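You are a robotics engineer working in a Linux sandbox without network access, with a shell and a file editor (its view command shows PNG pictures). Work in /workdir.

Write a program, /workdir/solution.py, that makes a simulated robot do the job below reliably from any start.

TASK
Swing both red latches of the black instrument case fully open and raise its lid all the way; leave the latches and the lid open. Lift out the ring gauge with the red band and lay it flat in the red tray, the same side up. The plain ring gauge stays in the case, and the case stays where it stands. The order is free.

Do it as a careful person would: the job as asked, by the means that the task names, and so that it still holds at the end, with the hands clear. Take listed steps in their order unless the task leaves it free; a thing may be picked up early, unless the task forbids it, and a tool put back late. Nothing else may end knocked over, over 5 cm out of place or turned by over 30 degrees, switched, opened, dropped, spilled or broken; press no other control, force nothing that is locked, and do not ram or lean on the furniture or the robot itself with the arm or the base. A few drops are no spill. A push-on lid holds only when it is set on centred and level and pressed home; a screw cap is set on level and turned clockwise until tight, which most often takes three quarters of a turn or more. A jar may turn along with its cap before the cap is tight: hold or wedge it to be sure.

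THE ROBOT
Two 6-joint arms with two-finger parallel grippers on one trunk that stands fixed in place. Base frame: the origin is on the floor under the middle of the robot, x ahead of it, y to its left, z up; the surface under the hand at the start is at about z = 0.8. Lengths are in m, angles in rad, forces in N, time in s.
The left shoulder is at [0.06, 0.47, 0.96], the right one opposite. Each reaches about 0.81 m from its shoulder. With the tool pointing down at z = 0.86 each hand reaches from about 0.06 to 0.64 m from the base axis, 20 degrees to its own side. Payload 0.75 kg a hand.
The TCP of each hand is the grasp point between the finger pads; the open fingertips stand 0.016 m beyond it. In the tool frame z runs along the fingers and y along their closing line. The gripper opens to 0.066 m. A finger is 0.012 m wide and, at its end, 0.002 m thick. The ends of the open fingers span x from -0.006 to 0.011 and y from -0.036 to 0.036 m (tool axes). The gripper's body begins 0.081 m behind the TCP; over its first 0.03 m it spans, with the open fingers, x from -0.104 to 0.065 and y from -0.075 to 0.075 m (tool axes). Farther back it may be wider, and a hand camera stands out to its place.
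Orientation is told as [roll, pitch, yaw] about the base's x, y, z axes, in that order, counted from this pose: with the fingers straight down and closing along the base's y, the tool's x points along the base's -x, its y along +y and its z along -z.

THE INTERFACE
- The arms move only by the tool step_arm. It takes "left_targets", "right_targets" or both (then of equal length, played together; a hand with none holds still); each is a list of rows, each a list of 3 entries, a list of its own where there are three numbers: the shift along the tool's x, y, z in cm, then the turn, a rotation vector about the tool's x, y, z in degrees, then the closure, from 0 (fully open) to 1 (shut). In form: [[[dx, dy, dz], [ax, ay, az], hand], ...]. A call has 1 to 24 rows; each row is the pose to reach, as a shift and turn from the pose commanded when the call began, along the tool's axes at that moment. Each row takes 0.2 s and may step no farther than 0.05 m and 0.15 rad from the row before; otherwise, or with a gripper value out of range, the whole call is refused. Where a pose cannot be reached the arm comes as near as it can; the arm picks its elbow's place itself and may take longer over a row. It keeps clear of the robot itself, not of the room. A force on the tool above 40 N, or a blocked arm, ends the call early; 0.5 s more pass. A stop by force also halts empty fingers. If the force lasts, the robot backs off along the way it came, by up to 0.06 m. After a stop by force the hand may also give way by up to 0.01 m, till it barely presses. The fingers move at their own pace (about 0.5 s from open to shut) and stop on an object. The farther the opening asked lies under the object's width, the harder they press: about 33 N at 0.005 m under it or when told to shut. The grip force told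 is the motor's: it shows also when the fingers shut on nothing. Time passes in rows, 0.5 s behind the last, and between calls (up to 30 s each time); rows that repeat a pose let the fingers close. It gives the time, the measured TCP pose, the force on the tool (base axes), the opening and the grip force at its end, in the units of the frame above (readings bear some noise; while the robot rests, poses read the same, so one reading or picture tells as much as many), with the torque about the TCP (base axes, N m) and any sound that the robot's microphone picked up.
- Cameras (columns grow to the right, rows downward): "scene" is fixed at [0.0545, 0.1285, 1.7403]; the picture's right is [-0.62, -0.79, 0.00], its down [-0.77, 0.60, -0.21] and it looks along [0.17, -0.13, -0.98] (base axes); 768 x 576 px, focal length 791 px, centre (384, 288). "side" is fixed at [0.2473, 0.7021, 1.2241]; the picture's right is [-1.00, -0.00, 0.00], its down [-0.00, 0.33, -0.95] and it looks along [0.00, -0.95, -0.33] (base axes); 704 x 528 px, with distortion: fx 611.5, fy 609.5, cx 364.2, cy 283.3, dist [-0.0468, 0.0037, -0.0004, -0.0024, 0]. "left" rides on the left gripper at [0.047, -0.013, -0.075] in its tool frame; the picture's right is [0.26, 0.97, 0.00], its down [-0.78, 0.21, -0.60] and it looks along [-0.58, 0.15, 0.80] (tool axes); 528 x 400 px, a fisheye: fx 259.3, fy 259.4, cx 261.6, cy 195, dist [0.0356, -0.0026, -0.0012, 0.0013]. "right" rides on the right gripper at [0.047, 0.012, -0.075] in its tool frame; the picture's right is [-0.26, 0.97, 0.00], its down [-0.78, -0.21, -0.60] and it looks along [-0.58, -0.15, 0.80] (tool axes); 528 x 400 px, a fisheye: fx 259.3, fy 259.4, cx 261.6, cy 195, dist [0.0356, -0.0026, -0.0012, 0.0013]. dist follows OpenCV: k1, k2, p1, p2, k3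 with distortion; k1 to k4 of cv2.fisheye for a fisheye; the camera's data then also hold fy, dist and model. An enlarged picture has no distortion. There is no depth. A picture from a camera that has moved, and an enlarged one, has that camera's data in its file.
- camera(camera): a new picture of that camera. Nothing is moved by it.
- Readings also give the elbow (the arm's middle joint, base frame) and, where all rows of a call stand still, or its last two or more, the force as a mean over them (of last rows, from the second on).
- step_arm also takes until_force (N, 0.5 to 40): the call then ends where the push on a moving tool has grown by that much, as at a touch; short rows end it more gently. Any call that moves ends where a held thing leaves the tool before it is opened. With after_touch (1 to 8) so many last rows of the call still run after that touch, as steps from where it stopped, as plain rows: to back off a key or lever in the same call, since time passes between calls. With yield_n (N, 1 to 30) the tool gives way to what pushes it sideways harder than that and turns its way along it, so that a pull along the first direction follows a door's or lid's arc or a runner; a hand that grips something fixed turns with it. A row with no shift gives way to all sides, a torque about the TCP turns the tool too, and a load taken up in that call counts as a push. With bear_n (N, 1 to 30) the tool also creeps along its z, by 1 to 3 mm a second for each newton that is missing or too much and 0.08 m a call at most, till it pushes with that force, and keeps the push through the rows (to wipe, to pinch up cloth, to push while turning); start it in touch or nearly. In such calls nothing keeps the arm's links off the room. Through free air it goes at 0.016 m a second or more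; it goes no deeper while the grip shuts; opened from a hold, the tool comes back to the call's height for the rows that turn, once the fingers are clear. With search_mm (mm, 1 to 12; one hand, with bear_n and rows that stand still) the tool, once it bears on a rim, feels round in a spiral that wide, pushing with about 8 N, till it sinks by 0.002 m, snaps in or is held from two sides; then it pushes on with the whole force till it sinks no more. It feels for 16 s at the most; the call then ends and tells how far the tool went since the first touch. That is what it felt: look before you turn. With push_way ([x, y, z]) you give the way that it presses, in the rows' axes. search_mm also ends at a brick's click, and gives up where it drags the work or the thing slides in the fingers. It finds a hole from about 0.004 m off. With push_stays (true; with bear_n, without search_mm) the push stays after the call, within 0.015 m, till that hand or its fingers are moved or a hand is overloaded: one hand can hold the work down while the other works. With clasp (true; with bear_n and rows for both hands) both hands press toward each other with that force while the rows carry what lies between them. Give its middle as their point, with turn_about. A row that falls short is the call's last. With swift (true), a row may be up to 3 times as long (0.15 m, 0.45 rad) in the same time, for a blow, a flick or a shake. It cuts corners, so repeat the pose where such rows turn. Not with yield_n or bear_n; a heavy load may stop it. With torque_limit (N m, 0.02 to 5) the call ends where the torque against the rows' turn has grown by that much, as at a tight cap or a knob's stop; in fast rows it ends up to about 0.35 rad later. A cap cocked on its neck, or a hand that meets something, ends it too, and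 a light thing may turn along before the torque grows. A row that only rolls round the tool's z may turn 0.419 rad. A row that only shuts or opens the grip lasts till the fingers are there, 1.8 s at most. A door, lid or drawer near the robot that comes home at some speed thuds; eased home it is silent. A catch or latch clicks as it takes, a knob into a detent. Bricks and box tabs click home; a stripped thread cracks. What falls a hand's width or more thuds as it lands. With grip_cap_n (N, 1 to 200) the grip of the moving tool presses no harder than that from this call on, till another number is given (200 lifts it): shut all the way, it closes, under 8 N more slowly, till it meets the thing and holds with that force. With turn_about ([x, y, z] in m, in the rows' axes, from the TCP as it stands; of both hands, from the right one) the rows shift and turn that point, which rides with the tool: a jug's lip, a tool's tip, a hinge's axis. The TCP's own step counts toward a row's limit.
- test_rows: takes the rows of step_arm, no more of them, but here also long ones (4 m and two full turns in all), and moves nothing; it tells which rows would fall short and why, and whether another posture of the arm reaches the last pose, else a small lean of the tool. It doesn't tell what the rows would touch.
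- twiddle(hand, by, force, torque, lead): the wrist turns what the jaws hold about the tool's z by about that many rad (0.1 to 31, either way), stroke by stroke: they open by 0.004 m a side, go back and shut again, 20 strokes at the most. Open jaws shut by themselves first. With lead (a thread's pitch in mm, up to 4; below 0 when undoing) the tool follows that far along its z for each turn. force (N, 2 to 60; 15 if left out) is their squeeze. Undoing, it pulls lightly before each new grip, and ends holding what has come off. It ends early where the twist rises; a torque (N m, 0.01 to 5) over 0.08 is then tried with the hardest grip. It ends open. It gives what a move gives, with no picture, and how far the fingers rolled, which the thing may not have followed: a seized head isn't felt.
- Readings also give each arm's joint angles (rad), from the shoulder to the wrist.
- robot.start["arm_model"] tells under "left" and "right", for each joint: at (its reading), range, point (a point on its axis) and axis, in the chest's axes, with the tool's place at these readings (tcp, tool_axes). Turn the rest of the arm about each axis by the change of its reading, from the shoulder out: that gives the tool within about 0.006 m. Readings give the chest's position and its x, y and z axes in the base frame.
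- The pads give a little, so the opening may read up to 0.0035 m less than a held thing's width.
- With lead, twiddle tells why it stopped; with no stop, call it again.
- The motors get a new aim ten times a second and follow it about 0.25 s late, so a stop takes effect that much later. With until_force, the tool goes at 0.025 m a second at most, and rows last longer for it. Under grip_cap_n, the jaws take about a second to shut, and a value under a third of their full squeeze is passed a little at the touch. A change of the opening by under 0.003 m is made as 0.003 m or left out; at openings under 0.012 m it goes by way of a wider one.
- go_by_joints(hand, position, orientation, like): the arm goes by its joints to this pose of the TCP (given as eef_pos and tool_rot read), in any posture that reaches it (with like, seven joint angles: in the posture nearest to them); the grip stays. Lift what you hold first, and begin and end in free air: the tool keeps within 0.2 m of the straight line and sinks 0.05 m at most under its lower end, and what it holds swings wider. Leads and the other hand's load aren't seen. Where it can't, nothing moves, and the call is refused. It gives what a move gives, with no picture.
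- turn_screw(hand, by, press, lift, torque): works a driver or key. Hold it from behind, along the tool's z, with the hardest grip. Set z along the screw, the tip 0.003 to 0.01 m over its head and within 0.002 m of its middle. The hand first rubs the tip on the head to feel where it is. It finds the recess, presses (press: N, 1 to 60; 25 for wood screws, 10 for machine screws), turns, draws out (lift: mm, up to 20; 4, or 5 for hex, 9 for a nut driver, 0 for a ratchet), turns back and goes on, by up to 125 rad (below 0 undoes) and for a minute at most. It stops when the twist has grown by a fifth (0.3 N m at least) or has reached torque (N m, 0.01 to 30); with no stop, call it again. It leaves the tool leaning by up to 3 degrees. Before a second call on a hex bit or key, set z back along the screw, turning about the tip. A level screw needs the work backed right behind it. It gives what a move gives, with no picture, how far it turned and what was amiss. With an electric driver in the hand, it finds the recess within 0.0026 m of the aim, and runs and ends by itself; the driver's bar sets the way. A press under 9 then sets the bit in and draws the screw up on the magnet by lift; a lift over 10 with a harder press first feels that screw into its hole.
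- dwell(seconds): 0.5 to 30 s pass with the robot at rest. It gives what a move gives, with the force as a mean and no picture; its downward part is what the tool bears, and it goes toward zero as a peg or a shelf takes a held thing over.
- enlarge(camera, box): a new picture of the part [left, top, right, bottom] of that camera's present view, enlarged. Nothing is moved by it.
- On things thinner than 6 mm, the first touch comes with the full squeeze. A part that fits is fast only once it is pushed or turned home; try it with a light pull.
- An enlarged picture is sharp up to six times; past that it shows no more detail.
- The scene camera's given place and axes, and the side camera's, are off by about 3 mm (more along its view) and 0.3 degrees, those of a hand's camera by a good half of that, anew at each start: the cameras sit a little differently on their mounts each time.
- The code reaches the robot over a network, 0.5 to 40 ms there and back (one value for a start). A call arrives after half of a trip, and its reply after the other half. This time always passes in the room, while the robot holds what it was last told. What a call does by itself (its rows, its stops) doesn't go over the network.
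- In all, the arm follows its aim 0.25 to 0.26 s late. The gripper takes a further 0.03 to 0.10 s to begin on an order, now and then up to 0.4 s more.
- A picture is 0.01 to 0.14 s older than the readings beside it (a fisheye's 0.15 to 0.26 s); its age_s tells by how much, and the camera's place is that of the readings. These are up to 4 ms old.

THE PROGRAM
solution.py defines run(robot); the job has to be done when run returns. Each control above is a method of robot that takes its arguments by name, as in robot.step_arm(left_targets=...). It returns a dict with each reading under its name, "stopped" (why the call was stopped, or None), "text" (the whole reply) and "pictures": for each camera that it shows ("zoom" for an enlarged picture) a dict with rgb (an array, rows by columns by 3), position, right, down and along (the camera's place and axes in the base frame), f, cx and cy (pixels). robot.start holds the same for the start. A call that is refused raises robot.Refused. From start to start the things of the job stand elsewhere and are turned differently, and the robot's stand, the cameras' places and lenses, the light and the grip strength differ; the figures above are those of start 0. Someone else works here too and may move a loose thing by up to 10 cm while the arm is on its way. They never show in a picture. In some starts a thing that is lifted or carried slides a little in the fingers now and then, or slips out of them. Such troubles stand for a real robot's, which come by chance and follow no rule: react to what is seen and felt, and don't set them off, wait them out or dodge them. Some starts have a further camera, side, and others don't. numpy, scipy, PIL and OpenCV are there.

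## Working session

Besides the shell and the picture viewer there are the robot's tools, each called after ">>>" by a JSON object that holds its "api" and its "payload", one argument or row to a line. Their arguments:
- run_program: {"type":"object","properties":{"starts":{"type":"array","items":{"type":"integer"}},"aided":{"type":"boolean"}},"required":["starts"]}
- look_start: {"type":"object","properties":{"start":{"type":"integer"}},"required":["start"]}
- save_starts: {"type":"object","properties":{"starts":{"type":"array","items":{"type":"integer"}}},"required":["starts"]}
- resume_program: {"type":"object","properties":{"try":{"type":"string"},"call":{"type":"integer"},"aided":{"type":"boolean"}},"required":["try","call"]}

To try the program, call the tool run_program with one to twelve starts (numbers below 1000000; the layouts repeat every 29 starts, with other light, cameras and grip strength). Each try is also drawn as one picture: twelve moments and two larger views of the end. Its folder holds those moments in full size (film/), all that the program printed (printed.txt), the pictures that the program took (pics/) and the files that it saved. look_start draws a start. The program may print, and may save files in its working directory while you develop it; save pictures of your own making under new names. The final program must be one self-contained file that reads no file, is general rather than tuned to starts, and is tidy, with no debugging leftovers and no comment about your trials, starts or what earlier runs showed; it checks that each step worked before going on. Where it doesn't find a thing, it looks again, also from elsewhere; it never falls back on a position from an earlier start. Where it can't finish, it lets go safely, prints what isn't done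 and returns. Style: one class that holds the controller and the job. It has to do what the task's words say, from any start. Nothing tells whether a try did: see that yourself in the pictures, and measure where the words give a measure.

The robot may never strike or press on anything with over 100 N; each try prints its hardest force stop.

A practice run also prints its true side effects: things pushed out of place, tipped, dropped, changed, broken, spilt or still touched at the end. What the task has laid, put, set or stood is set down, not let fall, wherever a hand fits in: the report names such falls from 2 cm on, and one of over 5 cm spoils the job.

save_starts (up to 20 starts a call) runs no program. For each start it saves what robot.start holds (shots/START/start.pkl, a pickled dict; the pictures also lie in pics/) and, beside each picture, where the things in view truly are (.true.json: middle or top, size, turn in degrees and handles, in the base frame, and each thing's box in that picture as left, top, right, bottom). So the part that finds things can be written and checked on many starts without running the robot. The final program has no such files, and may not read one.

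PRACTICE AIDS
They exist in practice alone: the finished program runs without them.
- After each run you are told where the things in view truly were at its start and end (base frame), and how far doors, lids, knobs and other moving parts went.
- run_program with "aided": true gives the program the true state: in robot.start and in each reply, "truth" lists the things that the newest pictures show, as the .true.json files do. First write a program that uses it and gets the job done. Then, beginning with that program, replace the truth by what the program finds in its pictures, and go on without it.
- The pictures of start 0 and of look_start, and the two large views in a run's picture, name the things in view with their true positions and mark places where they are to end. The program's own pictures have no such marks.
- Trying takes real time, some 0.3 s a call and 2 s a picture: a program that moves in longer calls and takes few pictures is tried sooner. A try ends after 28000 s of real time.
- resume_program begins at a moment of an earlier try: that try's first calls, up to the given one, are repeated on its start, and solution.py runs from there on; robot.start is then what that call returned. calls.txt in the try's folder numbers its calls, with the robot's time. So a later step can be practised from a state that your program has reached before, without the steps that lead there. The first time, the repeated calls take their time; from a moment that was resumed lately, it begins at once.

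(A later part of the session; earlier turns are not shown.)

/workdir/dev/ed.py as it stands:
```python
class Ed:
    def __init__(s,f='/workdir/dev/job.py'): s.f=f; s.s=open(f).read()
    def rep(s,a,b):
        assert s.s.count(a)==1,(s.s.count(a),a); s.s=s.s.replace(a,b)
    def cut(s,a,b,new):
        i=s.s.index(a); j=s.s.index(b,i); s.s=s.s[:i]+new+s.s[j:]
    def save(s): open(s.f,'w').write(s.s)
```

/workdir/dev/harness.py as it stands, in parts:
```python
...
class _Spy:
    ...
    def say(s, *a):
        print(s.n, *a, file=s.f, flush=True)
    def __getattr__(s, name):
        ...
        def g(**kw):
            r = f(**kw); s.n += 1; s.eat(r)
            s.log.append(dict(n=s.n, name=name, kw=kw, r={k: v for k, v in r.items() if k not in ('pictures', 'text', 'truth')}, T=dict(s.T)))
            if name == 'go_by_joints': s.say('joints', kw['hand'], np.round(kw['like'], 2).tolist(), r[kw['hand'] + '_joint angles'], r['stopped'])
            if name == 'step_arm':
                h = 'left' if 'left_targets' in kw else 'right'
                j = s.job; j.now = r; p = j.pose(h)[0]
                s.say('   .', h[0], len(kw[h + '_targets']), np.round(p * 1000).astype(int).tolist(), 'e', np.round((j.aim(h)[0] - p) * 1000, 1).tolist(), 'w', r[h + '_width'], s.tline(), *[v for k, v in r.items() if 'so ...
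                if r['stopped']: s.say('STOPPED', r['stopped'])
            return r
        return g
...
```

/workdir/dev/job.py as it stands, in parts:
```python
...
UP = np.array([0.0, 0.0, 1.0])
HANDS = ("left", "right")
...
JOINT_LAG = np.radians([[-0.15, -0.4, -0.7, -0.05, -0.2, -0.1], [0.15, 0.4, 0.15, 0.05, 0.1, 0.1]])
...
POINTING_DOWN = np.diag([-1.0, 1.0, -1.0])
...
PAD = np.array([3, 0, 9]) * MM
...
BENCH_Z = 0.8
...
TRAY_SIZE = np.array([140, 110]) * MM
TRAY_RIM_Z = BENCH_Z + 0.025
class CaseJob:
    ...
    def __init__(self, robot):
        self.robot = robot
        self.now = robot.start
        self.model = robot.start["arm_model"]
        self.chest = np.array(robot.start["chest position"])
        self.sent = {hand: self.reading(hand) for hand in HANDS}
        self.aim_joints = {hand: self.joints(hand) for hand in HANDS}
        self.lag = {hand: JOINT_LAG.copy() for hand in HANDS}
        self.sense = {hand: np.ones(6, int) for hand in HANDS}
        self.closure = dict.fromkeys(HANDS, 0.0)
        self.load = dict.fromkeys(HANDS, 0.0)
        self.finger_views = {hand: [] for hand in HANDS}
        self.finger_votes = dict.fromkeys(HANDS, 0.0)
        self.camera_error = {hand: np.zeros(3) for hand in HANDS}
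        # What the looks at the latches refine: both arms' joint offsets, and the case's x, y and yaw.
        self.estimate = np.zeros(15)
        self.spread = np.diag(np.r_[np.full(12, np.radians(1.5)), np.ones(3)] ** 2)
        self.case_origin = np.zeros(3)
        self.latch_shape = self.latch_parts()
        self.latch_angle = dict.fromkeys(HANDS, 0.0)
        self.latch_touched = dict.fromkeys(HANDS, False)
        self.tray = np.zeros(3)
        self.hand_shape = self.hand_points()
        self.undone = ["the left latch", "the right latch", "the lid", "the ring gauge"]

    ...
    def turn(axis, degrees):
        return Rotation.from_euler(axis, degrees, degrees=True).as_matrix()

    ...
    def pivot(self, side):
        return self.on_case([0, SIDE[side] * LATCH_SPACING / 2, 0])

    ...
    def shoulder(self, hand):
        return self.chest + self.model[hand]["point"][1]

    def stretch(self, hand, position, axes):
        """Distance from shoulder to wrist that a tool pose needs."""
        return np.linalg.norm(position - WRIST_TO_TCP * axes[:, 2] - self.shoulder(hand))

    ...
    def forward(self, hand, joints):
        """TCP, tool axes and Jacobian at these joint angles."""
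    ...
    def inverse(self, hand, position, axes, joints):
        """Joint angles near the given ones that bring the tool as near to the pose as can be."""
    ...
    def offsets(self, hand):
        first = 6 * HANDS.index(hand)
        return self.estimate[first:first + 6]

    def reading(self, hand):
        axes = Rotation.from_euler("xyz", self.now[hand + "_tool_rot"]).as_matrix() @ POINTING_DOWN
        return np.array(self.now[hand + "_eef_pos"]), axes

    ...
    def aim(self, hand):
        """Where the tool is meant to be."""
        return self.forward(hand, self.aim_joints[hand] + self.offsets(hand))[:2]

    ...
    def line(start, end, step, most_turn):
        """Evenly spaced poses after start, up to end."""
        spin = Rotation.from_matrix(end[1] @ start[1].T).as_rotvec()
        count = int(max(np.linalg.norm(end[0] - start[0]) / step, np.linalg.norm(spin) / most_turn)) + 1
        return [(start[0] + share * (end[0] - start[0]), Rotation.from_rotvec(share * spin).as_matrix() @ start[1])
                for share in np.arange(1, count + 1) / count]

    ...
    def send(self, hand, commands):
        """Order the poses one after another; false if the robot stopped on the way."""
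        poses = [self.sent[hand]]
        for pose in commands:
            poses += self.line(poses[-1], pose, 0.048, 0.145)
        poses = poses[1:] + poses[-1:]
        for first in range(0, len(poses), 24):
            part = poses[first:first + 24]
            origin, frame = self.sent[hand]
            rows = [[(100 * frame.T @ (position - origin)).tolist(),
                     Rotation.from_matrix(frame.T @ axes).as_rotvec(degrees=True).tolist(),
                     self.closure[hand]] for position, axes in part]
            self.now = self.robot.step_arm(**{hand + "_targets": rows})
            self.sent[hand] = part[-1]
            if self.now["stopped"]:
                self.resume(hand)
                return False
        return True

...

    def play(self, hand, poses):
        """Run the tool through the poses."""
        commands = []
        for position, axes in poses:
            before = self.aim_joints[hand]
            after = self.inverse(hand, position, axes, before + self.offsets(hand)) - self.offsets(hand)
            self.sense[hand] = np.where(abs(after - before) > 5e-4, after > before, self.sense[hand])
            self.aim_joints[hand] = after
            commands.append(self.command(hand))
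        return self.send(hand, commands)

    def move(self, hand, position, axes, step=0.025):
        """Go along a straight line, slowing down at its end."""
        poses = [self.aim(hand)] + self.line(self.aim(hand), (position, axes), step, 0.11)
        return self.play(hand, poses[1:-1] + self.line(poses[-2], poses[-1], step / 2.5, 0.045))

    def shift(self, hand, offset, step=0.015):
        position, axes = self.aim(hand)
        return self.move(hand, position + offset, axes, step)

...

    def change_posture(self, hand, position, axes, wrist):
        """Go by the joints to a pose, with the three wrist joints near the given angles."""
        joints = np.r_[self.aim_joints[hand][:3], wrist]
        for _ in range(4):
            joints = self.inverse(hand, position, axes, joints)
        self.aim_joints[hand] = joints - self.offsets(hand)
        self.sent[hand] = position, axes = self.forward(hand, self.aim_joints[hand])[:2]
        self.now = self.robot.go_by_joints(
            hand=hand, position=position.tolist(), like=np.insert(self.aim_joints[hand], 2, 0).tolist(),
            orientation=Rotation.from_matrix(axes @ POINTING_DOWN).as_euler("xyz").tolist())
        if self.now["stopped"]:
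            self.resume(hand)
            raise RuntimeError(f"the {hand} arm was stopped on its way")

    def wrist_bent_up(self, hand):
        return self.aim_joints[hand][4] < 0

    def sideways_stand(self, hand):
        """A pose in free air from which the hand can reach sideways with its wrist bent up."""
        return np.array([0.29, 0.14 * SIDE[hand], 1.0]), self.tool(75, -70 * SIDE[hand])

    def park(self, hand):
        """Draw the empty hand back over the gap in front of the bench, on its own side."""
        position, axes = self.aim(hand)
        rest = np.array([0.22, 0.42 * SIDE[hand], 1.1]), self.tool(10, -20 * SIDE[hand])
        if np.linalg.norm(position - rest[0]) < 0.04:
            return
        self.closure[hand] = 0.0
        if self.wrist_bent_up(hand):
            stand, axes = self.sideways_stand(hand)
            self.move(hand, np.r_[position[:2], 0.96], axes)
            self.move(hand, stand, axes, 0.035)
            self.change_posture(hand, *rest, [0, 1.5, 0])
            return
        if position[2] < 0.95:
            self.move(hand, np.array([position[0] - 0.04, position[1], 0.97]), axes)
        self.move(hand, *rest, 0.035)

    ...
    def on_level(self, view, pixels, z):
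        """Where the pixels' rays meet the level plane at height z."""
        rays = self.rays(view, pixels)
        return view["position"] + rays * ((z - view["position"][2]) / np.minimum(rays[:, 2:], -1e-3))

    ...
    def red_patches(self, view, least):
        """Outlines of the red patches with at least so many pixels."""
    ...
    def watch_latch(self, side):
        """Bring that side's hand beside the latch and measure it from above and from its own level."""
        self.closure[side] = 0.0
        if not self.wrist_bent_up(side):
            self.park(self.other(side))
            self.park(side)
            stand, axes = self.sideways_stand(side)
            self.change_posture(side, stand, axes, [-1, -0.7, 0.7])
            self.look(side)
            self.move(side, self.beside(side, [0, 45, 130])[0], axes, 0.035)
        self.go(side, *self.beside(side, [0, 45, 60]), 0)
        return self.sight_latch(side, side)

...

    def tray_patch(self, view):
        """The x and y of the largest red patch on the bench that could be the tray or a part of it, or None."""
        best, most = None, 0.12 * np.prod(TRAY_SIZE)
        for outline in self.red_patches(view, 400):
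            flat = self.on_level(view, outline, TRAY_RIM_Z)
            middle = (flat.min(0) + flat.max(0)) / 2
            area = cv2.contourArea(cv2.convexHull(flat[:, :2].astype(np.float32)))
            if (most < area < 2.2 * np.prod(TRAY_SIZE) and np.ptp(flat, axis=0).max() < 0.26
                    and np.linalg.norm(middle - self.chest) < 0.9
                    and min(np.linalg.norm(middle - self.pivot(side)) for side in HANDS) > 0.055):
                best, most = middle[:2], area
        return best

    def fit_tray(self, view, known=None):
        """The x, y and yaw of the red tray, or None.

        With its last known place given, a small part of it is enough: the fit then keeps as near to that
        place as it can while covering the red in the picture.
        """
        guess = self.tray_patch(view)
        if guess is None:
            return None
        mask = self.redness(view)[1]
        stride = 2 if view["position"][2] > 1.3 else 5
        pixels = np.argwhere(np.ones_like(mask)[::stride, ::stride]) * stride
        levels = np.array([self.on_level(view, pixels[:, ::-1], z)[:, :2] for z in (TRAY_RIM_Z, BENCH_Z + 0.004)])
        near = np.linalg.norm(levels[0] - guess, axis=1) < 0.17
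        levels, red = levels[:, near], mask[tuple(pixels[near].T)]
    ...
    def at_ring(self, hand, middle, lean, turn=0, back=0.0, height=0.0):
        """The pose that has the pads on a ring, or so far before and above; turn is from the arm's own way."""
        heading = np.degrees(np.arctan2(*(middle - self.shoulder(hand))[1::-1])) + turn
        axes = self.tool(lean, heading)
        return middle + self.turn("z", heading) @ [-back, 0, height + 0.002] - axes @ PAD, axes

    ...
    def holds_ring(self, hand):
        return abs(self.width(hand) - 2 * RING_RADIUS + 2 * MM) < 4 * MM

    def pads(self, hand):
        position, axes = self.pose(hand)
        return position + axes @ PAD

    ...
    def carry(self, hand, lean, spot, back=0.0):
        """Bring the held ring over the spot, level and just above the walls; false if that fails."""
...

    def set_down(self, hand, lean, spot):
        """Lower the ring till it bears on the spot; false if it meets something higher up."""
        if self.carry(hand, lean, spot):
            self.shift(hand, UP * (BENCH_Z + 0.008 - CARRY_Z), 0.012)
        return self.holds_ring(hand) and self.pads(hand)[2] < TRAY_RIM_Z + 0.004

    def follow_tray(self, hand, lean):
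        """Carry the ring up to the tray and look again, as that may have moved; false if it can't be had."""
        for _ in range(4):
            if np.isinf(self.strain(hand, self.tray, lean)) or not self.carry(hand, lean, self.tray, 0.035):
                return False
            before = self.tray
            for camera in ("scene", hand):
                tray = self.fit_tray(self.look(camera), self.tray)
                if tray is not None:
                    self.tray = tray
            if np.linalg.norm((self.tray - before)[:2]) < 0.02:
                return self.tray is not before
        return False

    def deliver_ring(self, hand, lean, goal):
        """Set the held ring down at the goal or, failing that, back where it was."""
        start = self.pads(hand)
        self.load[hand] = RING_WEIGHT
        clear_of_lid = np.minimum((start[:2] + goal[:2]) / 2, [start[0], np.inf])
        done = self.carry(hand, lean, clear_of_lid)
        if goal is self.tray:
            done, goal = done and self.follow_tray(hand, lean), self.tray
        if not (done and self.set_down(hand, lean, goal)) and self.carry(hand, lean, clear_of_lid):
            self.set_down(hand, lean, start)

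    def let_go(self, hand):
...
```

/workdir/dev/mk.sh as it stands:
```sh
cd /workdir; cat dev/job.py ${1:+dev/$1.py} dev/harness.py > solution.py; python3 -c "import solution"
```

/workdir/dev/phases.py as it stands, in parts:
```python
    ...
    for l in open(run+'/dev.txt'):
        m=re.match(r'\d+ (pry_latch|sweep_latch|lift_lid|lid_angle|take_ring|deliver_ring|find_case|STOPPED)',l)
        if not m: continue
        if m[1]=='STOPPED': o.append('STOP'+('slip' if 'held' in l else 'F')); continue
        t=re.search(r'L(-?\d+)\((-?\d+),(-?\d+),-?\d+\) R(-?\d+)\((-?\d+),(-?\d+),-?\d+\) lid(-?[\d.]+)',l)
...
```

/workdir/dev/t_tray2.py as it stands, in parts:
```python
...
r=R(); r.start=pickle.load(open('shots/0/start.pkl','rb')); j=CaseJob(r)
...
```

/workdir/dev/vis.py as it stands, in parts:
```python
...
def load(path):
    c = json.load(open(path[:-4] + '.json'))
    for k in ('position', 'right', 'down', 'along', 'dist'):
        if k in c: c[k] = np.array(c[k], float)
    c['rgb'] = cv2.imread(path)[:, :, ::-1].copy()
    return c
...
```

```bash
cd /workdir; ls runs/025_start29; sed -n '158,162p;200,204p' runs/025_start29/calls.txt | cut -c1-400; python3 - <<'EOF'
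import pickle,numpy as np
log=pickle.load(open('runs/025_start29/log.pkl','rb'))
for e in log:
    if e['n'] in (131,158,159,160,195,201,202,203): print(e['n'],{k:v for k,v in e['r'].items() if k.startswith('right') or not k.startswith('left')})
s=pickle.load(open('shots/0/start.pkl','rb')); print(s['arm_model']['right']['range'])
EOF
```

```text
calls.txt
dev.txt
film
film.png
kept.pkl
log.pkl
pics
printed.txt
solution.py
158 237.6 s step_arm
159 240.8 s step_arm
160 241.7 s step_arm
161 242.7 s step_arm
162 243.6 s step_arm
200 304.6 s step_arm
201 306.1 s step_arm
202 307.2 s step_arm
203 309.5 s step_arm
204 312.6 s step_arm
131 {'stopped': None, 'time': 189.9, 'right_eef_pos': [0.3397, -0.2184, 0.8629], 'right_tool_rot': [-0.063, -0.569, 0.843], 'right_force': [9.6, 10.9, -8.6], 'right_moment': [-0.38, 0.32, 0.04], 'right_width': 0.0593, 'right_grip_force': 23.3, 'right_joint angles': [0.735, 0.038, 0.0, 2.388, -0.026, 0.145, -0.065], 'right_elbow': [0.1131, -0.422, 1.2571], "right joints allow a turn about the tool's z of": [3.142, -3.142], 'chest position': [0.0, -0.0001, 0.96], 'chest axes': [[1.0, 0.0, 0.0], [0.0, 1.0, 0.0], [0.0, 0.0, 1.0]]}
158 {'stopped': None, 'time': 237.6, 'right_eef_pos': [0.3805, -0.0644, 0.8594], 'right_tool_rot': [-0.072, -0.656, 1.007], 'right_force': [9.5, 13.7, -10.1], 'right_moment': [-0.27, 0.15, -0.01], 'right_width': 0.0592, 'right_grip_force': 22.7, 'right_joint angles': [0.906, 0.389, 0.0, 1.901, -0.044, 0.194, -0.038], 'right_elbow': [0.1639, -0.3369, 1.2151], "right joints allow a turn about the tool's z of": [3.142, -3.142], 'chest position': [0.0, -0.0001, 0.96], 'chest axes': [[1.0, 0.0, 0.0], [0.0, 1.0, 0.0], [0.0, 0.0, 1.0]]}
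159 {'stopped': None, 'time': 240.8, 'right_eef_pos': [0.3568, -0.2103, 0.8747], 'right_tool_rot': [-0.105, -0.681, 0.86], 'right_force': [11.5, 8.3, -7.5], 'right_moment': [-0.1, 0.07, -0.11], 'right_width': 0.0592, 'right_grip_force': 23.0, 'right_joint angles': [0.731, 0.044, 0.0, 2.389, -0.859, 0.031, 0.757], 'right_elbow': [0.114, -0.422, 1.257], 'right hand out of reach, approached as far as the arm can': "row 13 (row 13: the arm can't take that pose from this posture; short by 0.005 m and 0.035 rad)", "right joints allow a turn about the tool's z of": [1.396, -5.411], 'chest position': [0.0, -0.0001, 0.96], 'chest axes': [[1.0, 0.0, 0.0], [0.0, 1.0, 0.0], [0.0, 0.0, 1.0]]}
160 {'stopped': None, 'time': 241.7, 'right_eef_pos': [0.3567, -0.2105, 0.8747], 'right_tool_rot': [-0.107, -0.681, 0.86], 'right_force': [10.8, 7.8, -6.5], 'right_mean force': [11.52, 8.6, -6.93], 'right_moment': [-0.13, 0.06, -0.1], 'right_width': 0.0592, 'right_grip_force': 22.6, 'right_joint angles': [0.731, 0.044, 0.0, 2.391, -0.86, 0.031, 0.757], 'right_elbow': [0.114, -0.422, 1.257], "right joints allow a turn about the tool's z of": [1.396, -5.411], 'chest position': [0.0, -0.0001, 0.96], 'chest axes': [[1.0, 0.0, 0.0], [0.0, 1.0, 0.0], [0.0, 0.0, 1.0]]}
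195 {'stopped': None, 'time': 301.0, 'right_eef_pos': [0.3422, -0.2202, 0.874], 'right_tool_rot': [-0.112, -0.639, 0.859], 'right_force': [11.9, 9.2, -7.3], 'right_moment': [-0.25, 0.14, -0.15], 'right_width': 0.0592, 'right_grip_force': 23.2, 'right_joint angles': [0.749, 0.002, 0.0, 2.426, -0.574, 0.084, 0.483], 'right_elbow': [0.1039, -0.4289, 1.2601], "right joints allow a turn about the tool's z of": [2.793, -3.665], 'chest position': [0.0, -0.0001, 0.96], 'chest axes': [[1.0, 0.0, 0.0], [0.0, 1.0, 0.0], [0.0, 0.0, 1.0]]}
201 {'stopped': None, 'time': 306.1, 'right_eef_pos': [0.3712, -0.2075, 0.8607], 'right_tool_rot': [-0.1, -0.628, 0.82], 'right_force': [-7.5, -9.4, -0.8], 'right_moment': [0.33, -0.16, 0.17], 'right_width': 0.0592, 'right_grip_force': 22.9, 'right_joint angles': [0.721, 0.12, 0.0, 2.32, -0.538, 0.08, 0.456], 'right_elbow': [0.132, -0.407, 1.2508], "right joints allow a turn about the tool's z of": [2.793, -3.665], 'chest position': [0.0, -0.0001, 0.96], 'chest axes': [[1.0, 0.0, 0.0], [0.0, 1.0, 0.0], [0.0, 0.0, 1.0]]}
202 {'stopped': None, 'time': 307.2, 'right_eef_pos': [0.372, -0.209, 0.8491], 'right_tool_rot': [-0.093, -0.627, 0.812], 'right_force': [-0.3, 2.3, 0.4], 'right_moment': [-0.42, 0.07, -0.24], 'right_width': 0.0592, 'right_grip_force': 22.5, 'right_joint angles': [0.714, 0.154, 0.0, 2.327, -0.85, 0.045, 0.768], 'right_elbow': [0.1391, -0.401, 1.247], 'right hand out of reach, approached as far as the arm can': "row 2 (row 2: the arm can't take that pose from this posture; short by 0.008 m and 0.0 rad)", "right joints allow a turn about the tool's z of": [2.443, -4.538], 'chest position': [0.0, -0.0001, 0.96], 'chest axes': [[1.0, 0.0, 0.0], [0.0, 1.0, 0.0], [0.0, 0.0, 1.0]]}
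203 {'stopped': None, 'time': 309.5, 'right_eef_pos': [0.3753, -0.2033, 0.898], 'right_tool_rot': [-0.099, -0.632, 0.831], 'right_force': [-0.1, 1.3, -15.4], 'right_moment': [0.25, -0.31, 0.13], 'right_width': 0.0592, 'right_grip_force': 23.5, 'right_joint angles': [0.719, 0.033, 0.0, 2.264, -0.159, 0.211, 0.065], 'right_elbow': [0.1121, -0.4239, 1.2579], "right joints allow a turn about the tool's z of": [2.967, -3.142], 'chest position': [0.0, -0.0001, 0.96], 'chest axes': [[1.0, 0.0, 0.0], [0.0, 1.0, 0.0], [0.0, 0.0, 1.0]]}
[[-3.05433, 3.05433], [-1.81514, 1.22173], [0.0, 0.0], [0.03491, 3.10669], [-3.05433, 3.05433], [-1.8326, 2.19911], [-3.05433, 3.05433]]
```

View /workdir/runs/025_start29/film.png

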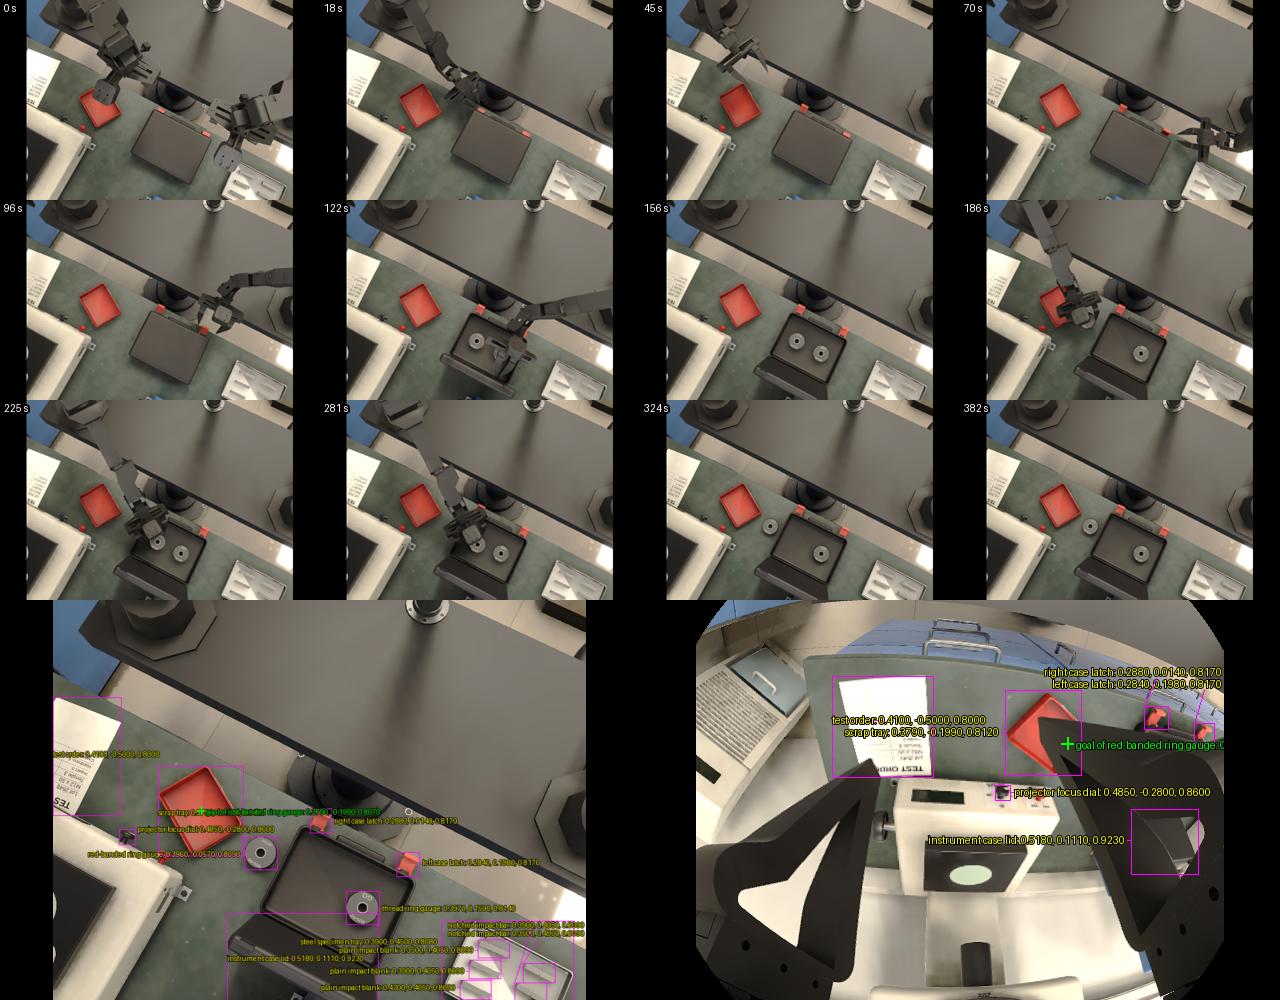

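```bash
cd /workdir; python3 - <<'EOF'
import pickle,numpy as np,glob,collections
keys=collections.Counter()
for f in sorted(glob.glob('runs/02[2-5]*/log.pkl')):
    log=pickle.load(open(f,'rb')); mn=9
    for e in log:
        for k,v in e['r'].items():
            keys[k]+=1
            if 'reach' in k: print(f[5:18],e['n'],k[:10],v, e['r'][k.split()[0]+'_joint angles'])
        if e['name']=='step_arm':
            h='left' if 'left_targets' in e['kw'] else 'right'; q=e['r'][h+'_joint angles']
            if abs(q[5])<abs(mn): mn=q[5]; n=e['n']
    if abs(mn)<0.3: print(f[5:18],'min bend',mn,n,len(log))
print([k for k in keys if not k.startswith('left')])
EOF
python3 - <<'EOF'
import pickle,cv2,numpy as np
ks=[k for k in pickle.load(open('/workdir/runs/025_start29/kept.pkl','rb')) if k['name']=='fit_tray' and k['n'] in(133,198)]
cv2.imwrite('/tmp/v.png',np.hstack([k['args'][0]['rgb'] for k in ks])[...,::-1])
EOF
```

```text
022_start11/l min bend 0.197 141 146
022_start14/l min bend -0.122 25 237
022_start19/l min bend 0.237 134 139
022_start27/l min bend 0.206 132 137
022_start3/lo min bend 0.157 142 148
022_start4/lo min bend -0.185 21 115
022_start8/lo min bend -0.108 26 131
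023_start1/lo 131 left hand  row 1 (row 1: the arm can't take that pose from this posture; short by 0.0 m and 0.07 rad) [0.974, 0.771, 0.0, 1.353, -0.035, 0.3, -0.014]
023_start1/lo min bend 0.129 158 163
023_start10/l min bend 0.061 167 176
023_start12/l min bend 0.042 135 141
023_start13/l min bend -0.012 136 140
023_start14/l 157 right hand row 1 (row 1: the arm can't take that pose from this posture; short by 0.0 m and 0.052 rad) [0.62, 0.522, 0.0, 1.798, -0.045, 0.201, 0.023]
023_start14/l min bend -0.134 25 161
023_start2/lo min bend -0.014 131 137
023_start20/l min bend -0.014 124 130
023_start4/lo min bend 0.171 157 162
023_start5/lo min bend 0.182 395 477
023_start6/lo 140 right hand row 1 (row 1: the arm can't take that pose from this posture; short by 0.0 m and 0.052 rad) [0.407, 0.185, 0.0, 2.353, 0.077, 0.037, -0.066]
023_start6/lo min bend 0.037 139 144
023_start7/lo min bend 0.096 134 138
024_start10/l min bend 0.063 145 156
024_start15/l min bend 0.087 134 138
024_start16/l min bend 0.084 158 163
024_start17/l min bend -0.213 26 132
024_start21/l min bend -0.182 53 190
024_start22/l min bend 0.063 133 138
024_start23/l min bend 0.0 138 142
024_start24/l min bend 0.073 149 153
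024_start26/l min bend 0.023 141 145
024_start28/l min bend 0.065 127 131
024_start5/lo min bend 0.045 132 136
025_start21/l min bend -0.195 29 158
025_start29/l 159 right hand row 13 (row 13: the arm can't take that pose from this posture; short by 0.005 m and 0.035 rad) [0.731, 0.044, 0.0, 2.389, -0.859, 0.031, 0.757]
025_start29/l 202 right hand row 2 (row 2: the arm can't take that pose from this posture; short by 0.008 m and 0.0 rad) [0.714, 0.154, 0.0, 2.327, -0.85, 0.045, 0.768]
025_start29/l min bend 0.031 159 270
025_start33/l min bend 0.161 158 162
025_start34/l min bend 0.04 138 143
025_start39/l min bend 0.058 148 158
025_start40/l min bend 0.061 125 130
025_start43/l min bend -0.133 26 156
025_start49/l min bend 0.012 111 116
025_start53/l min bend 0.082 125 131
025_start54/l min bend 0.037 124 135
['stopped', 'time', 'right_eef_pos', 'right_tool_rot', 'right_force', 'right_moment', 'right_width', 'right_grip_force', 'right_joint angles', 'right_elbow', 'chest position', 'chest axes', "right joints allow a turn about the tool's z of", 'taken', '2.76 times; it has an f, cx and cy of its own', '3.06 times; it has an f, cx and cy of its own', '2.70 times; it has an f, cx and cy of its own', '2.66 times; it has an f, cx and cy of its own', '2.75 times; it has an f, cx and cy of its own', '3.05 times; it has an f, cx and cy of its own', '2.72 times; it has an f, cx and cy of its own', '2.64 times; it has an f, cx and cy of its own', '2.56 times; it has an f, cx and cy of its own', '2.44 times; it has an f, cx and cy of its own', '2.43 times; it has an f, cx and cy of its own', 'right_mean force', '2.45 times; it has an f, cx and cy of its own', '1.26 times; it has an f, cx and cy of its own', '1.88 times; it has an f, cx and cy of its own', '2.79 times; it has an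 f, cx and cy of its own', '2.73 times; it has an f, cx and cy of its own', '3.02 times; it has an f, cx and cy of its own', '2.55 times; it has an f, cx and cy of its own', '2.42 times; it has an f, cx and cy of its own', '2.41 times; it has an f, cx and cy of its own', '1.85 times; it has an f, cx and cy of its own', 'stops so far', 'stopped in row 3 (left hand)', '1.84 times; it has an f, cx and cy of its own', 'stopped in row 7 (left hand)', '2.60 times; it has an f, cx and cy of its own', '2.68 times; it has an f, cx and cy of its own', '2.61 times; it has an f, cx and cy of its own', '2.46 times; it has an f, cx and cy of its own', '1.86 times; it has an f, cx and cy of its own', '3.04 times; it has an f, cx and cy of its own', '2.71 times; it has an f, cx and cy of its own', '3.03 times; it has an f, cx and cy of its own', '2.67 times; it has an f, cx and cy of its own', '2.65 times; it has an f, cx and cy of its own', '2.63 times; it has an f, cx and cy of its own', '2.57 times; it has an f, cx and cy of its own', '2.74 times; it has an f, cx and cy of its own', '2.59 times; it has an f, cx and cy of its own', '2.80 times; it has an f, cx and cy of its own', '2.77 times; it has an f, cx and cy of its own', '2.51 times; it has an f, cx and cy of its own', '2.53 times; it has an f, cx and cy of its own', '2.83 times; it has an f, cx and cy of its own', '2.78 times; it has an f, cx and cy of its own', '2.62 times; it has an f, cx and cy of its own', '2.48 times; it has an f, cx and cy of its own', '2.58 times; it has an f, cx and cy of its own', '2.49 times; it has an f, cx and cy of its own', '2.47 times; it has an f, cx and cy of its own', 'stopped in row 2 (right hand)', '2.69 times; it has an f, cx and cy of its own', '2.40 times; it has an f, cx and cy of its own',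 'right hand out of reach, approached as far as the arm can', '2.54 times; it has an f, cx and cy of its own', '2.52 times; it has an f, cx and cy of its own', '1.87 times; it has an f, cx and cy of its own', '3.01 times; it has an f, cx and cy of its own', 'stopped in row 6 (right hand)', 'stopped in row 8 (right hand)', '3.08 times; it has an f, cx and cy of its own', '2.82 times; it has an f, cx and cy of its own', '3.07 times; it has an f, cx and cy of its own', '2.84 times; it has an f, cx and cy of its own', '1.90 times; it has an f, cx and cy of its own', '1.89 times; it has an f, cx and cy of its own', '2.50 times; it has an f, cx and cy of its own']
```

View /tmp/v.png

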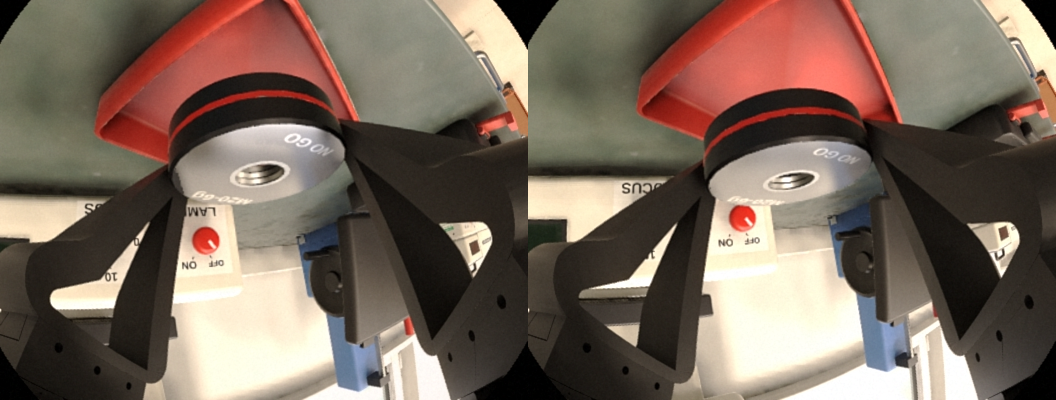

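```bash
cd /workdir; for x in "1 131" "14 157" "6 140"; do set -- $x; grep -E "^($(($2-2))|$(($2-1))|$2|$(($2+1))|$(($2+2))|$(($2+3))) " runs/023_start$1/dev.txt | sed 's/L80([^)]*) R80([^)]*) lid[0-9.]* //' | cut -c1-130; echo; done; python3 - <<'EOF'
import pickle,numpy as np
for s,n in ((1,131),(14,157),(6,140)):
    for e in pickle.load(open(f'/workdir/runs/023_start{s}/log.pkl','rb')):
        if n-1<=e['n']<=n+1:
            h='left' if 'left_targets' in e['kw'] else 'right'
            print(s,e['n'],e['r']['time'],np.round(e['kw'][h+'_targets'][0][0],2),np.round(e['kw'][h+'_targets'][0][1],2),e['kw'][h+'_targets'][0][2],e['r'][h+'_tool_rot'],e['r'][h+'_joint angles'])
EOF
```

```text
129    . l 8 [427, -53, 828] e [-0.4, 3.4, -8.7] w 0.0576 ring[0.43,-0.056,0.817]t1
129 set_down left -> True  | ring[0.43,-0.056,0.817]t1
129 deliver_ring left -> None  | ring[0.43,-0.056,0.817]t1
130    . l 2 [425, -53, 826] e [0.8, 3.5, -7.2] w 0.0576 ring[0.429,-0.056,0.815]t2
131    . l 2 [425, -54, 826] e [1.7, 4.5, -7.2] w 0.066 ring[0.429,-0.055,0.809]t0
132    . l 7 [418, -45, 852] e [7.8, -4.5, 17.2] w 0.066 ring[0.429,-0.055,0.809]t0
133    . l 8 [376, -44, 955] e [10.1, -5.5, 14.9] w 0.066 ring[0.429,-0.055,0.809]t0
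134    . l 18 [216, 437, 1070] e [4.1, -16.8, 30.1] w 0.066 ring[0.429,-0.055,0.809]t0

155    . r 8 [502, -164, 824] e [-1.2, -1.9, -4.5] w 0.0597 ring[0.5,-0.162,0.813]t0
155 set_down right -> True  | ring[0.5,-0.162,0.813]t0
155 deliver_ring right -> None  | ring[0.5,-0.162,0.813]t0
156    . r 2 [503, -164, 823] e [-1.5, -1.6, -4.2] w 0.0597 ring[0.5,-0.163,0.813]t0
157    . r 2 [502, -164, 823] e [-1.2, -1.8, -4.1] w 0.0661 ring[0.501,-0.163,0.813]t0
158    . r 7 [497, -171, 859] e [4.3, 5.1, 10.1] w 0.0661 ring[0.501,-0.163,0.813]t0
159    . r 8 [452, -171, 961] e [9.3, 5.1, 8.7] w 0.0661 ring[0.501,-0.163,0.813]t0
160    . r 14 [204, -427, 1080] e [15.7, 7.1, 20.3] w 0.0661 ring[0.501,-0.163,0.813]t0

138    . r 8 [420, -320, 825] e [-2.6, -1.4, -5.3] w 0.0577 ring[0.422,-0.313,0.813]t0
138 set_down right -> True  | ring[0.422,-0.313,0.813]t0
138 deliver_ring right -> None  | ring[0.422,-0.313,0.813]t0
139    . r 2 [420, -320, 824] e [-2.6, -1.5, -5.0] w 0.0577 ring[0.422,-0.313,0.813]t0
140    . r 2 [420, -320, 824] e [-2.6, -1.6, -5.1] w 0.0661 ring[0.422,-0.313,0.813]t0
141    . r 7 [412, -324, 865] e [4.9, 2.7, 4.4] w 0.0661 ring[0.422,-0.313,0.813]t0
142    . r 8 [367, -326, 964] e [10.3, 4.4, 5.6] w 0.0661 ring[0.422,-0.313,0.813]t0
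143    . r 10 [205, -428, 1087] e [15.3, 7.9, 13.3] w 0.0661 ring[0.422,-0.313,0.813]t0

1 130 184.3 [ 2.08 -0.08  0.96] [0.06 2.75 0.16] 1.0 [0.047, -0.719, -1.023] [0.972, 0.771, 0.0, 1.353, -0.044, 0.298, 0.002]
1 131 186.1 [0. 0. 0.] [0. 0. 0.] 0.0 [0.051, -0.717, -1.035] [0.974, 0.771, 0.0, 1.353, -0.035, 0.3, -0.014]
1 132 188.0 [-3.02  0.05 -2.47] [-0.06 -2.45 -0.04] 0.0 [0.056, -0.733, -1.04] [0.974, 0.689, 0.0, 1.421, -0.035, 0.297, -0.017]
14 156 231.9 [ 1.67 -0.12  0.8 ] [ 0.05  2.34 -0.05] 1.0 [-0.026, -0.621, 0.651] [0.618, 0.524, 0.0, 1.798, -0.03, 0.201, 0.002]
14 157 233.7 [0. 0. 0.] [0. 0. 0.] 0.0 [-0.025, -0.621, 0.644] [0.62, 0.522, 0.0, 1.798, -0.045, 0.201, 0.023]
14 158 235.6 [-2.61 -0.1  -2.37] [ 0.1  -2.45  0.01] 0.0 [-0.032, -0.64, 0.649] [0.614, 0.422, 0.0, 1.836, -0.045, 0.243, 0.014]
6 139 198.9 [ 1.21 -0.08  0.51] [0.08 2.12 0.16] 1.0 [0.011, -0.567, 0.393] [0.407, 0.185, 0.0, 2.353, 0.075, 0.037, -0.065]
6 140 200.6 [0. 0. 0.] [0. 0. 0.] 0.0 [0.011, -0.567, 0.394] [0.407, 0.185, 0.0, 2.353, 0.077, 0.037, -0.066]
6 141 202.6 [-2.22  0.05 -2.01] [-0.07 -2.45 -0.2 ] 0.0 [0.005, -0.587, 0.398] [0.407, 0.038, 0.0, 2.368, 0.003, 0.148, 0.003]
```

```bash
cd /workdir; for s in 34 39; do grep -A9 "STOPPED" runs/025_start$s/dev.txt | sed 's/L80([^)]*) R80([^)]*) lid[0-9.]* //' | cut -c1-150; echo; done; grep -n "def wrist_bent_up" -A3 dev/job.py; grep -n "wrist_bent_up\|set_down" dev/*.py | grep -v "^dev/job"
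```

```text
111 STOPPED stopped in row 6 (right hand): the held thing left the tool; the commanded pose is now the measured one
111 deliver_ring right -> None  | ring[0.408,-0.078,0.814]t0
112    . r 2 [413, -80, 877] e [-1.8, -1.5, -7.6] w 0.0 ring[0.408,-0.078,0.814]t0
113    . r 2 [413, -80, 877] e [-1.8, -1.5, -8.0] w 0.0661 ring[0.408,-0.078,0.814]t0
114    . r 7 [412, -81, 926] e [-1.3, -0.0, -7.0] w 0.0661 ring[0.408,-0.078,0.814]t0
115    . r 6 [372, -82, 977] e [-1.1, 0.4, -6.9] w 0.0661 ring[0.408,-0.078,0.814]t0
116    . r 15 [217, -422, 1102] e [2.7, 1.9, -1.5] w 0.0661 ring[0.408,-0.078,0.814]t0
117 fit_tray -> [441.2,-354.0,1014.6] (0.940,0.960)[[0.439,-0.357,0.812],-179.0] | ring[0.408,-0.078,0.814]t0
117 shows_disc -> False 0.0 | ring[0.408,-0.078,0.814]t0
118    . r 19 [392, -103, 944] e [-0.5, -0.4, -8.7] w 0.0661 ring[0.408,-0.078,0.814]t0

123 STOPPED stopped in row 8 (right hand): the held thing left the tool; the commanded pose is now the measured one
123 deliver_ring right -> None  | ring[0.46,0.012,0.814]t0
124    . r 2 [461, 12, 891] e [-0.7, -1.5, -12.5] w 0.0 ring[0.46,0.012,0.814]t0
125    . r 2 [462, 14, 894] e [-0.7, -2.6, -15.1] w 0.0661 ring[0.46,0.012,0.814]t0
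126    . r 7 [461, 13, 942] e [-0.5, -2.3, -13.4] w 0.0661 ring[0.46,0.012,0.814]t0
127    . r 5 [421, 11, 983] e [-0.0, -0.3, -12.7] w 0.0661 ring[0.46,0.012,0.814]t0
128    . r 18 [216, -424, 1100] e [3.9, 4.2, 0.2] w 0.0661 ring[0.46,0.012,0.814]t0
129 fit_tray -> [0.358,-0.271,-15.899] (0.990,0.950)[[0.357,-0.268,0.812],-16.0] | ring[0.46,0.012,0.814]t0
129 shows_disc -> False [24.79.7] | ring[0.46,0.012,0.814]t0
130    . l 22 [443, 40, 930] e [-0.5, -3.4, 5.9] w 0.0658 ring[0.46,0.012,0.814]t0

281:    def wrist_bent_up(self, hand):
282-        return self.aim_joints[hand][4] < 0
283-
284-    def sideways_stand(self, hand):
dev/harness.py:44:_WATCH = 'find_case fit_latch sight_latch pinch_keeper pry_latch sweep_latch lift_lid lid_angle fit_ring fit_tray take_ring set_down follow_tray deliver_ring shows_disc choose_grasp'.split()
```

```bash
cd /workdir; cat > /tmp/e2.py <<'EOF'
import sys; sys.path.insert(0,'/workdir/dev')
from ed import Ed
e=Ed()
e.rep('''        self.load = dict.fromkeys(HANDS, 0.0)
''','''        self.load = dict.fromkeys(HANDS, 0.0)
        self.sideways = dict.fromkeys(HANDS, False)
''')
e.rep('''    def stretch(self, hand, position, axes):''','''    def bearing(self, hand, point):
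        """The heading from the shoulder to the point, in degrees."""
        return np.degrees(np.arctan2(*(point - self.shoulder(hand))[1::-1]))

    def stretch(self, hand, position, axes):''')
e.rep('''        """Order the poses one after another; false if the robot stopped on the way."""''','''        """Order the poses one after another; false if the robot stopped or fell short on the way."""''')
e.cut('''            if self.now["stopped"]:
                self.resume(hand)
                return False''','''    def play(''','''            if self.now["stopped"] or "out of reach" in self.now["text"]:
                self.resume(hand)
                return False
        return True

    def send_joints(self, hand, joints):
        """Order a pose outright, by its joint angles; false if the robot stopped on the way."""
        position, axes = self.forward(hand, joints)[:2]
        self.now = self.robot.go_by_joints(
            hand=hand, position=position.tolist(), like=np.insert(joints, 2, 0).tolist(),
            orientation=Rotation.from_matrix(axes @ POINTING_DOWN).as_euler("xyz").tolist())
        self.sent[hand] = self.reading(hand) if self.now["stopped"] else (position, axes)
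        self.aim_joints[hand] = self.joints(hand) if self.now["stopped"] else joints
        return not self.now["stopped"]

    def resume(self, hand):
        """After a stop, order the pose that the hand has, so that further rows count from a known one."""
        self.sent[hand] = self.reading(hand)
        self.aim_joints[hand] = self.joints(hand)
        self.lag[hand] = JOINT_LAG.copy()
        with contextlib.suppress(self.robot.Refused):
            self.send_joints(hand, self.joints(hand))

''')
e.cut('''        """Go along a straight line, slowing down at its end."""''','''    def shift(''','''        """Go along a straight line, slowing down at its end; the tool's heading keeps pace with the waist."""
        poses = [self.aim(hand)] + self.line(self.aim(hand), (position, axes), step, 0.11)
        bearings = np.array([self.bearing(hand, place) for place, _ in poses])
        leads = bearings - np.linspace(bearings[0], bearings[-1], len(poses))
        poses = [(place, self.turn("z", lead) @ frame) for (place, frame), lead in zip(poses, leads)]
        return self.play(hand, poses[1:-1] + self.line(poses[-2], poses[-1], step / 2.5, 0.045))

''')
e.cut('''    def change_posture(''','''    def sideways_stand(''','''    def change_posture(self, hand, position, axes, sideways):
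        """Go by the joints to a pose, with the wrist bent up to reach sideways or else bent down."""
        joints = np.r_[self.aim_joints[hand][:3], [-1, -0.7, 0.7] if sideways else [0, 1.5, 0]]
        for _ in range(4):
            joints = self.inverse(hand, position, axes, joints)
        if not self.send_joints(hand, joints - self.offsets(hand)):
            raise RuntimeError(f"the {hand} arm was stopped on its way")
        self.sideways[hand] = sideways

''')
e.rep('if self.wrist_bent_up(hand):','if self.sideways[hand]:')
e.rep('self.change_posture(hand, *rest, [0, 1.5, 0])','self.change_posture(hand, *rest, False)')
e.rep('if not self.wrist_bent_up(side):','if not self.sideways[side]:')
e.rep('self.change_posture(side, stand, axes, [-1, -0.7, 0.7])','self.change_posture(side, stand, axes, True)')
e.rep('heading = np.degrees(np.arctan2(*(middle - self.shoulder(hand))[1::-1])) + turn','heading = self.bearing(hand, middle) + turn')
e.cut('''    def tray_patch(''','''    def fit_tray(''','''    def tray_patch(self, view, known):
        """The x and y of the largest red patch in the picture that could be the tray or a part of it, or None."""
        best, most = None, 0
        for outline in self.red_patches(view, 400):
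            flat = self.on_level(view, outline, TRAY_RIM_Z)
            middle = (flat.min(0) + flat.max(0)) / 2
            pixels, area = (cv2.contourArea(cv2.convexHull(points[:, :2].astype(np.float32)))
                            for points in (outline, flat))
            if (pixels > most and 0.12 < area / np.prod(TRAY_SIZE) < 2.2 and np.ptp(flat, axis=0).max() < 0.26
                    and np.linalg.norm(middle - self.chest) < 0.9
                    and (known is None or np.linalg.norm((middle - known)[:2]) < 0.18)
                    and min(np.linalg.norm(middle - self.pivot(side)) for side in HANDS) > 0.055):
                best, most = middle[:2], pixels
        return best

''')
e.rep('guess = self.tray_patch(view)','guess = self.tray_patch(view, known)')
e.cut('''    def set_down(''','''    def follow_tray(''','''    def set_down(self, hand):
        """Lower the ring till it bears; false if it is lost or meets something as high as the tray's rim."""
        for _ in range(3):
            position, axes = self.aim(hand)
            drop = (position + axes @ PAD)[2] - BENCH_Z - 0.01
            if not self.holds_ring(hand) or self.shift(hand, -UP * drop, 0.012):
                break
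        return self.holds_ring(hand) and self.pads(hand)[2] < TRAY_RIM_Z + 0.004

''')
e.rep('''        if not (done and self.set_down(hand, lean, goal)) and self.carry(hand, lean, clear_of_lid):
            self.set_down(hand, lean, start)
''','''        if not (done and self.carry(hand, lean, goal) and self.set_down(hand)):
            if self.carry(hand, lean, clear_of_lid):
                self.carry(hand, lean, start)
            self.set_down(hand)
''')
e.save()
h=Ed('/workdir/dev/harness.py')
h.rep("if r['stopped']: s.say('STOPPED', r['stopped'])","if r['stopped']: s.say('STOPPED', r['stopped'])\n                if 'out of reach' in r['text']: s.say('SHORT', [v for k, v in r.items() if 'reach' in k])")
h.save()
p=Ed('/workdir/dev/phases.py')
p.rep("find_case|STOPPED)","find_case|STOPPED|SHORT)")
p.rep("        if m[1]=='STOPPED'","        if m[1]=='SHORT': o.append('SHORT'); continue\n        if m[1]=='STOPPED'")
p.save()
EOF
python3 /tmp/e2.py; sh dev/mk.sh; cat dev/t_tray2.py
```

```text
import pickle,sys,glob,numpy as np,time,cv2
sys.path.insert(0,'dev')
from job import *
class R: pass
r=R(); r.start=pickle.load(open('shots/0/start.pkl','rb')); j=CaseJob(r)
rng=np.random.default_rng(0); plain=[]
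for run in sys.argv[1:]:
    n=0
    for k in pickle.load(open(f'{run}/kept.pkl','rb')):
        if k['name']!='fit_tray': continue
        j.__dict__.update(k['state']); v=k['args'][0]; T=k['T']['scrap tray']; true=np.r_[T['centre'][:2],T['yaw']]
        def err(g): return None if g is None else np.r_[(g-true)[:2]*1000,((g-true)[2]+90)%180-90].round().astype(int).tolist()
        if not any(k['state']['load'].values()):
            g=j.fit_tray(v); plain.append(np.r_[err(g) or [99,99,99],j.last]); continue
        n+=1
        if n>3: continue
        t=time.time(); g=j.fit_tray(v,true); t=time.time()-t; last=j.last; o=[]
        for a in (0,90,180,270): o.append(err(j.fit_tray(v,true+[0.06*np.cos(np.radians(a)),0.06*np.sin(np.radians(a)),0])))
        print(run[9:],k['n'],'scene' if v['position'][2]>1.3 else 'hand',err(g),np.array(last).tolist(),round(t,1),str(o).replace(' ',''))
plain=np.array(plain); print(len(plain),abs(plain).max(0),plain.min(0))
```

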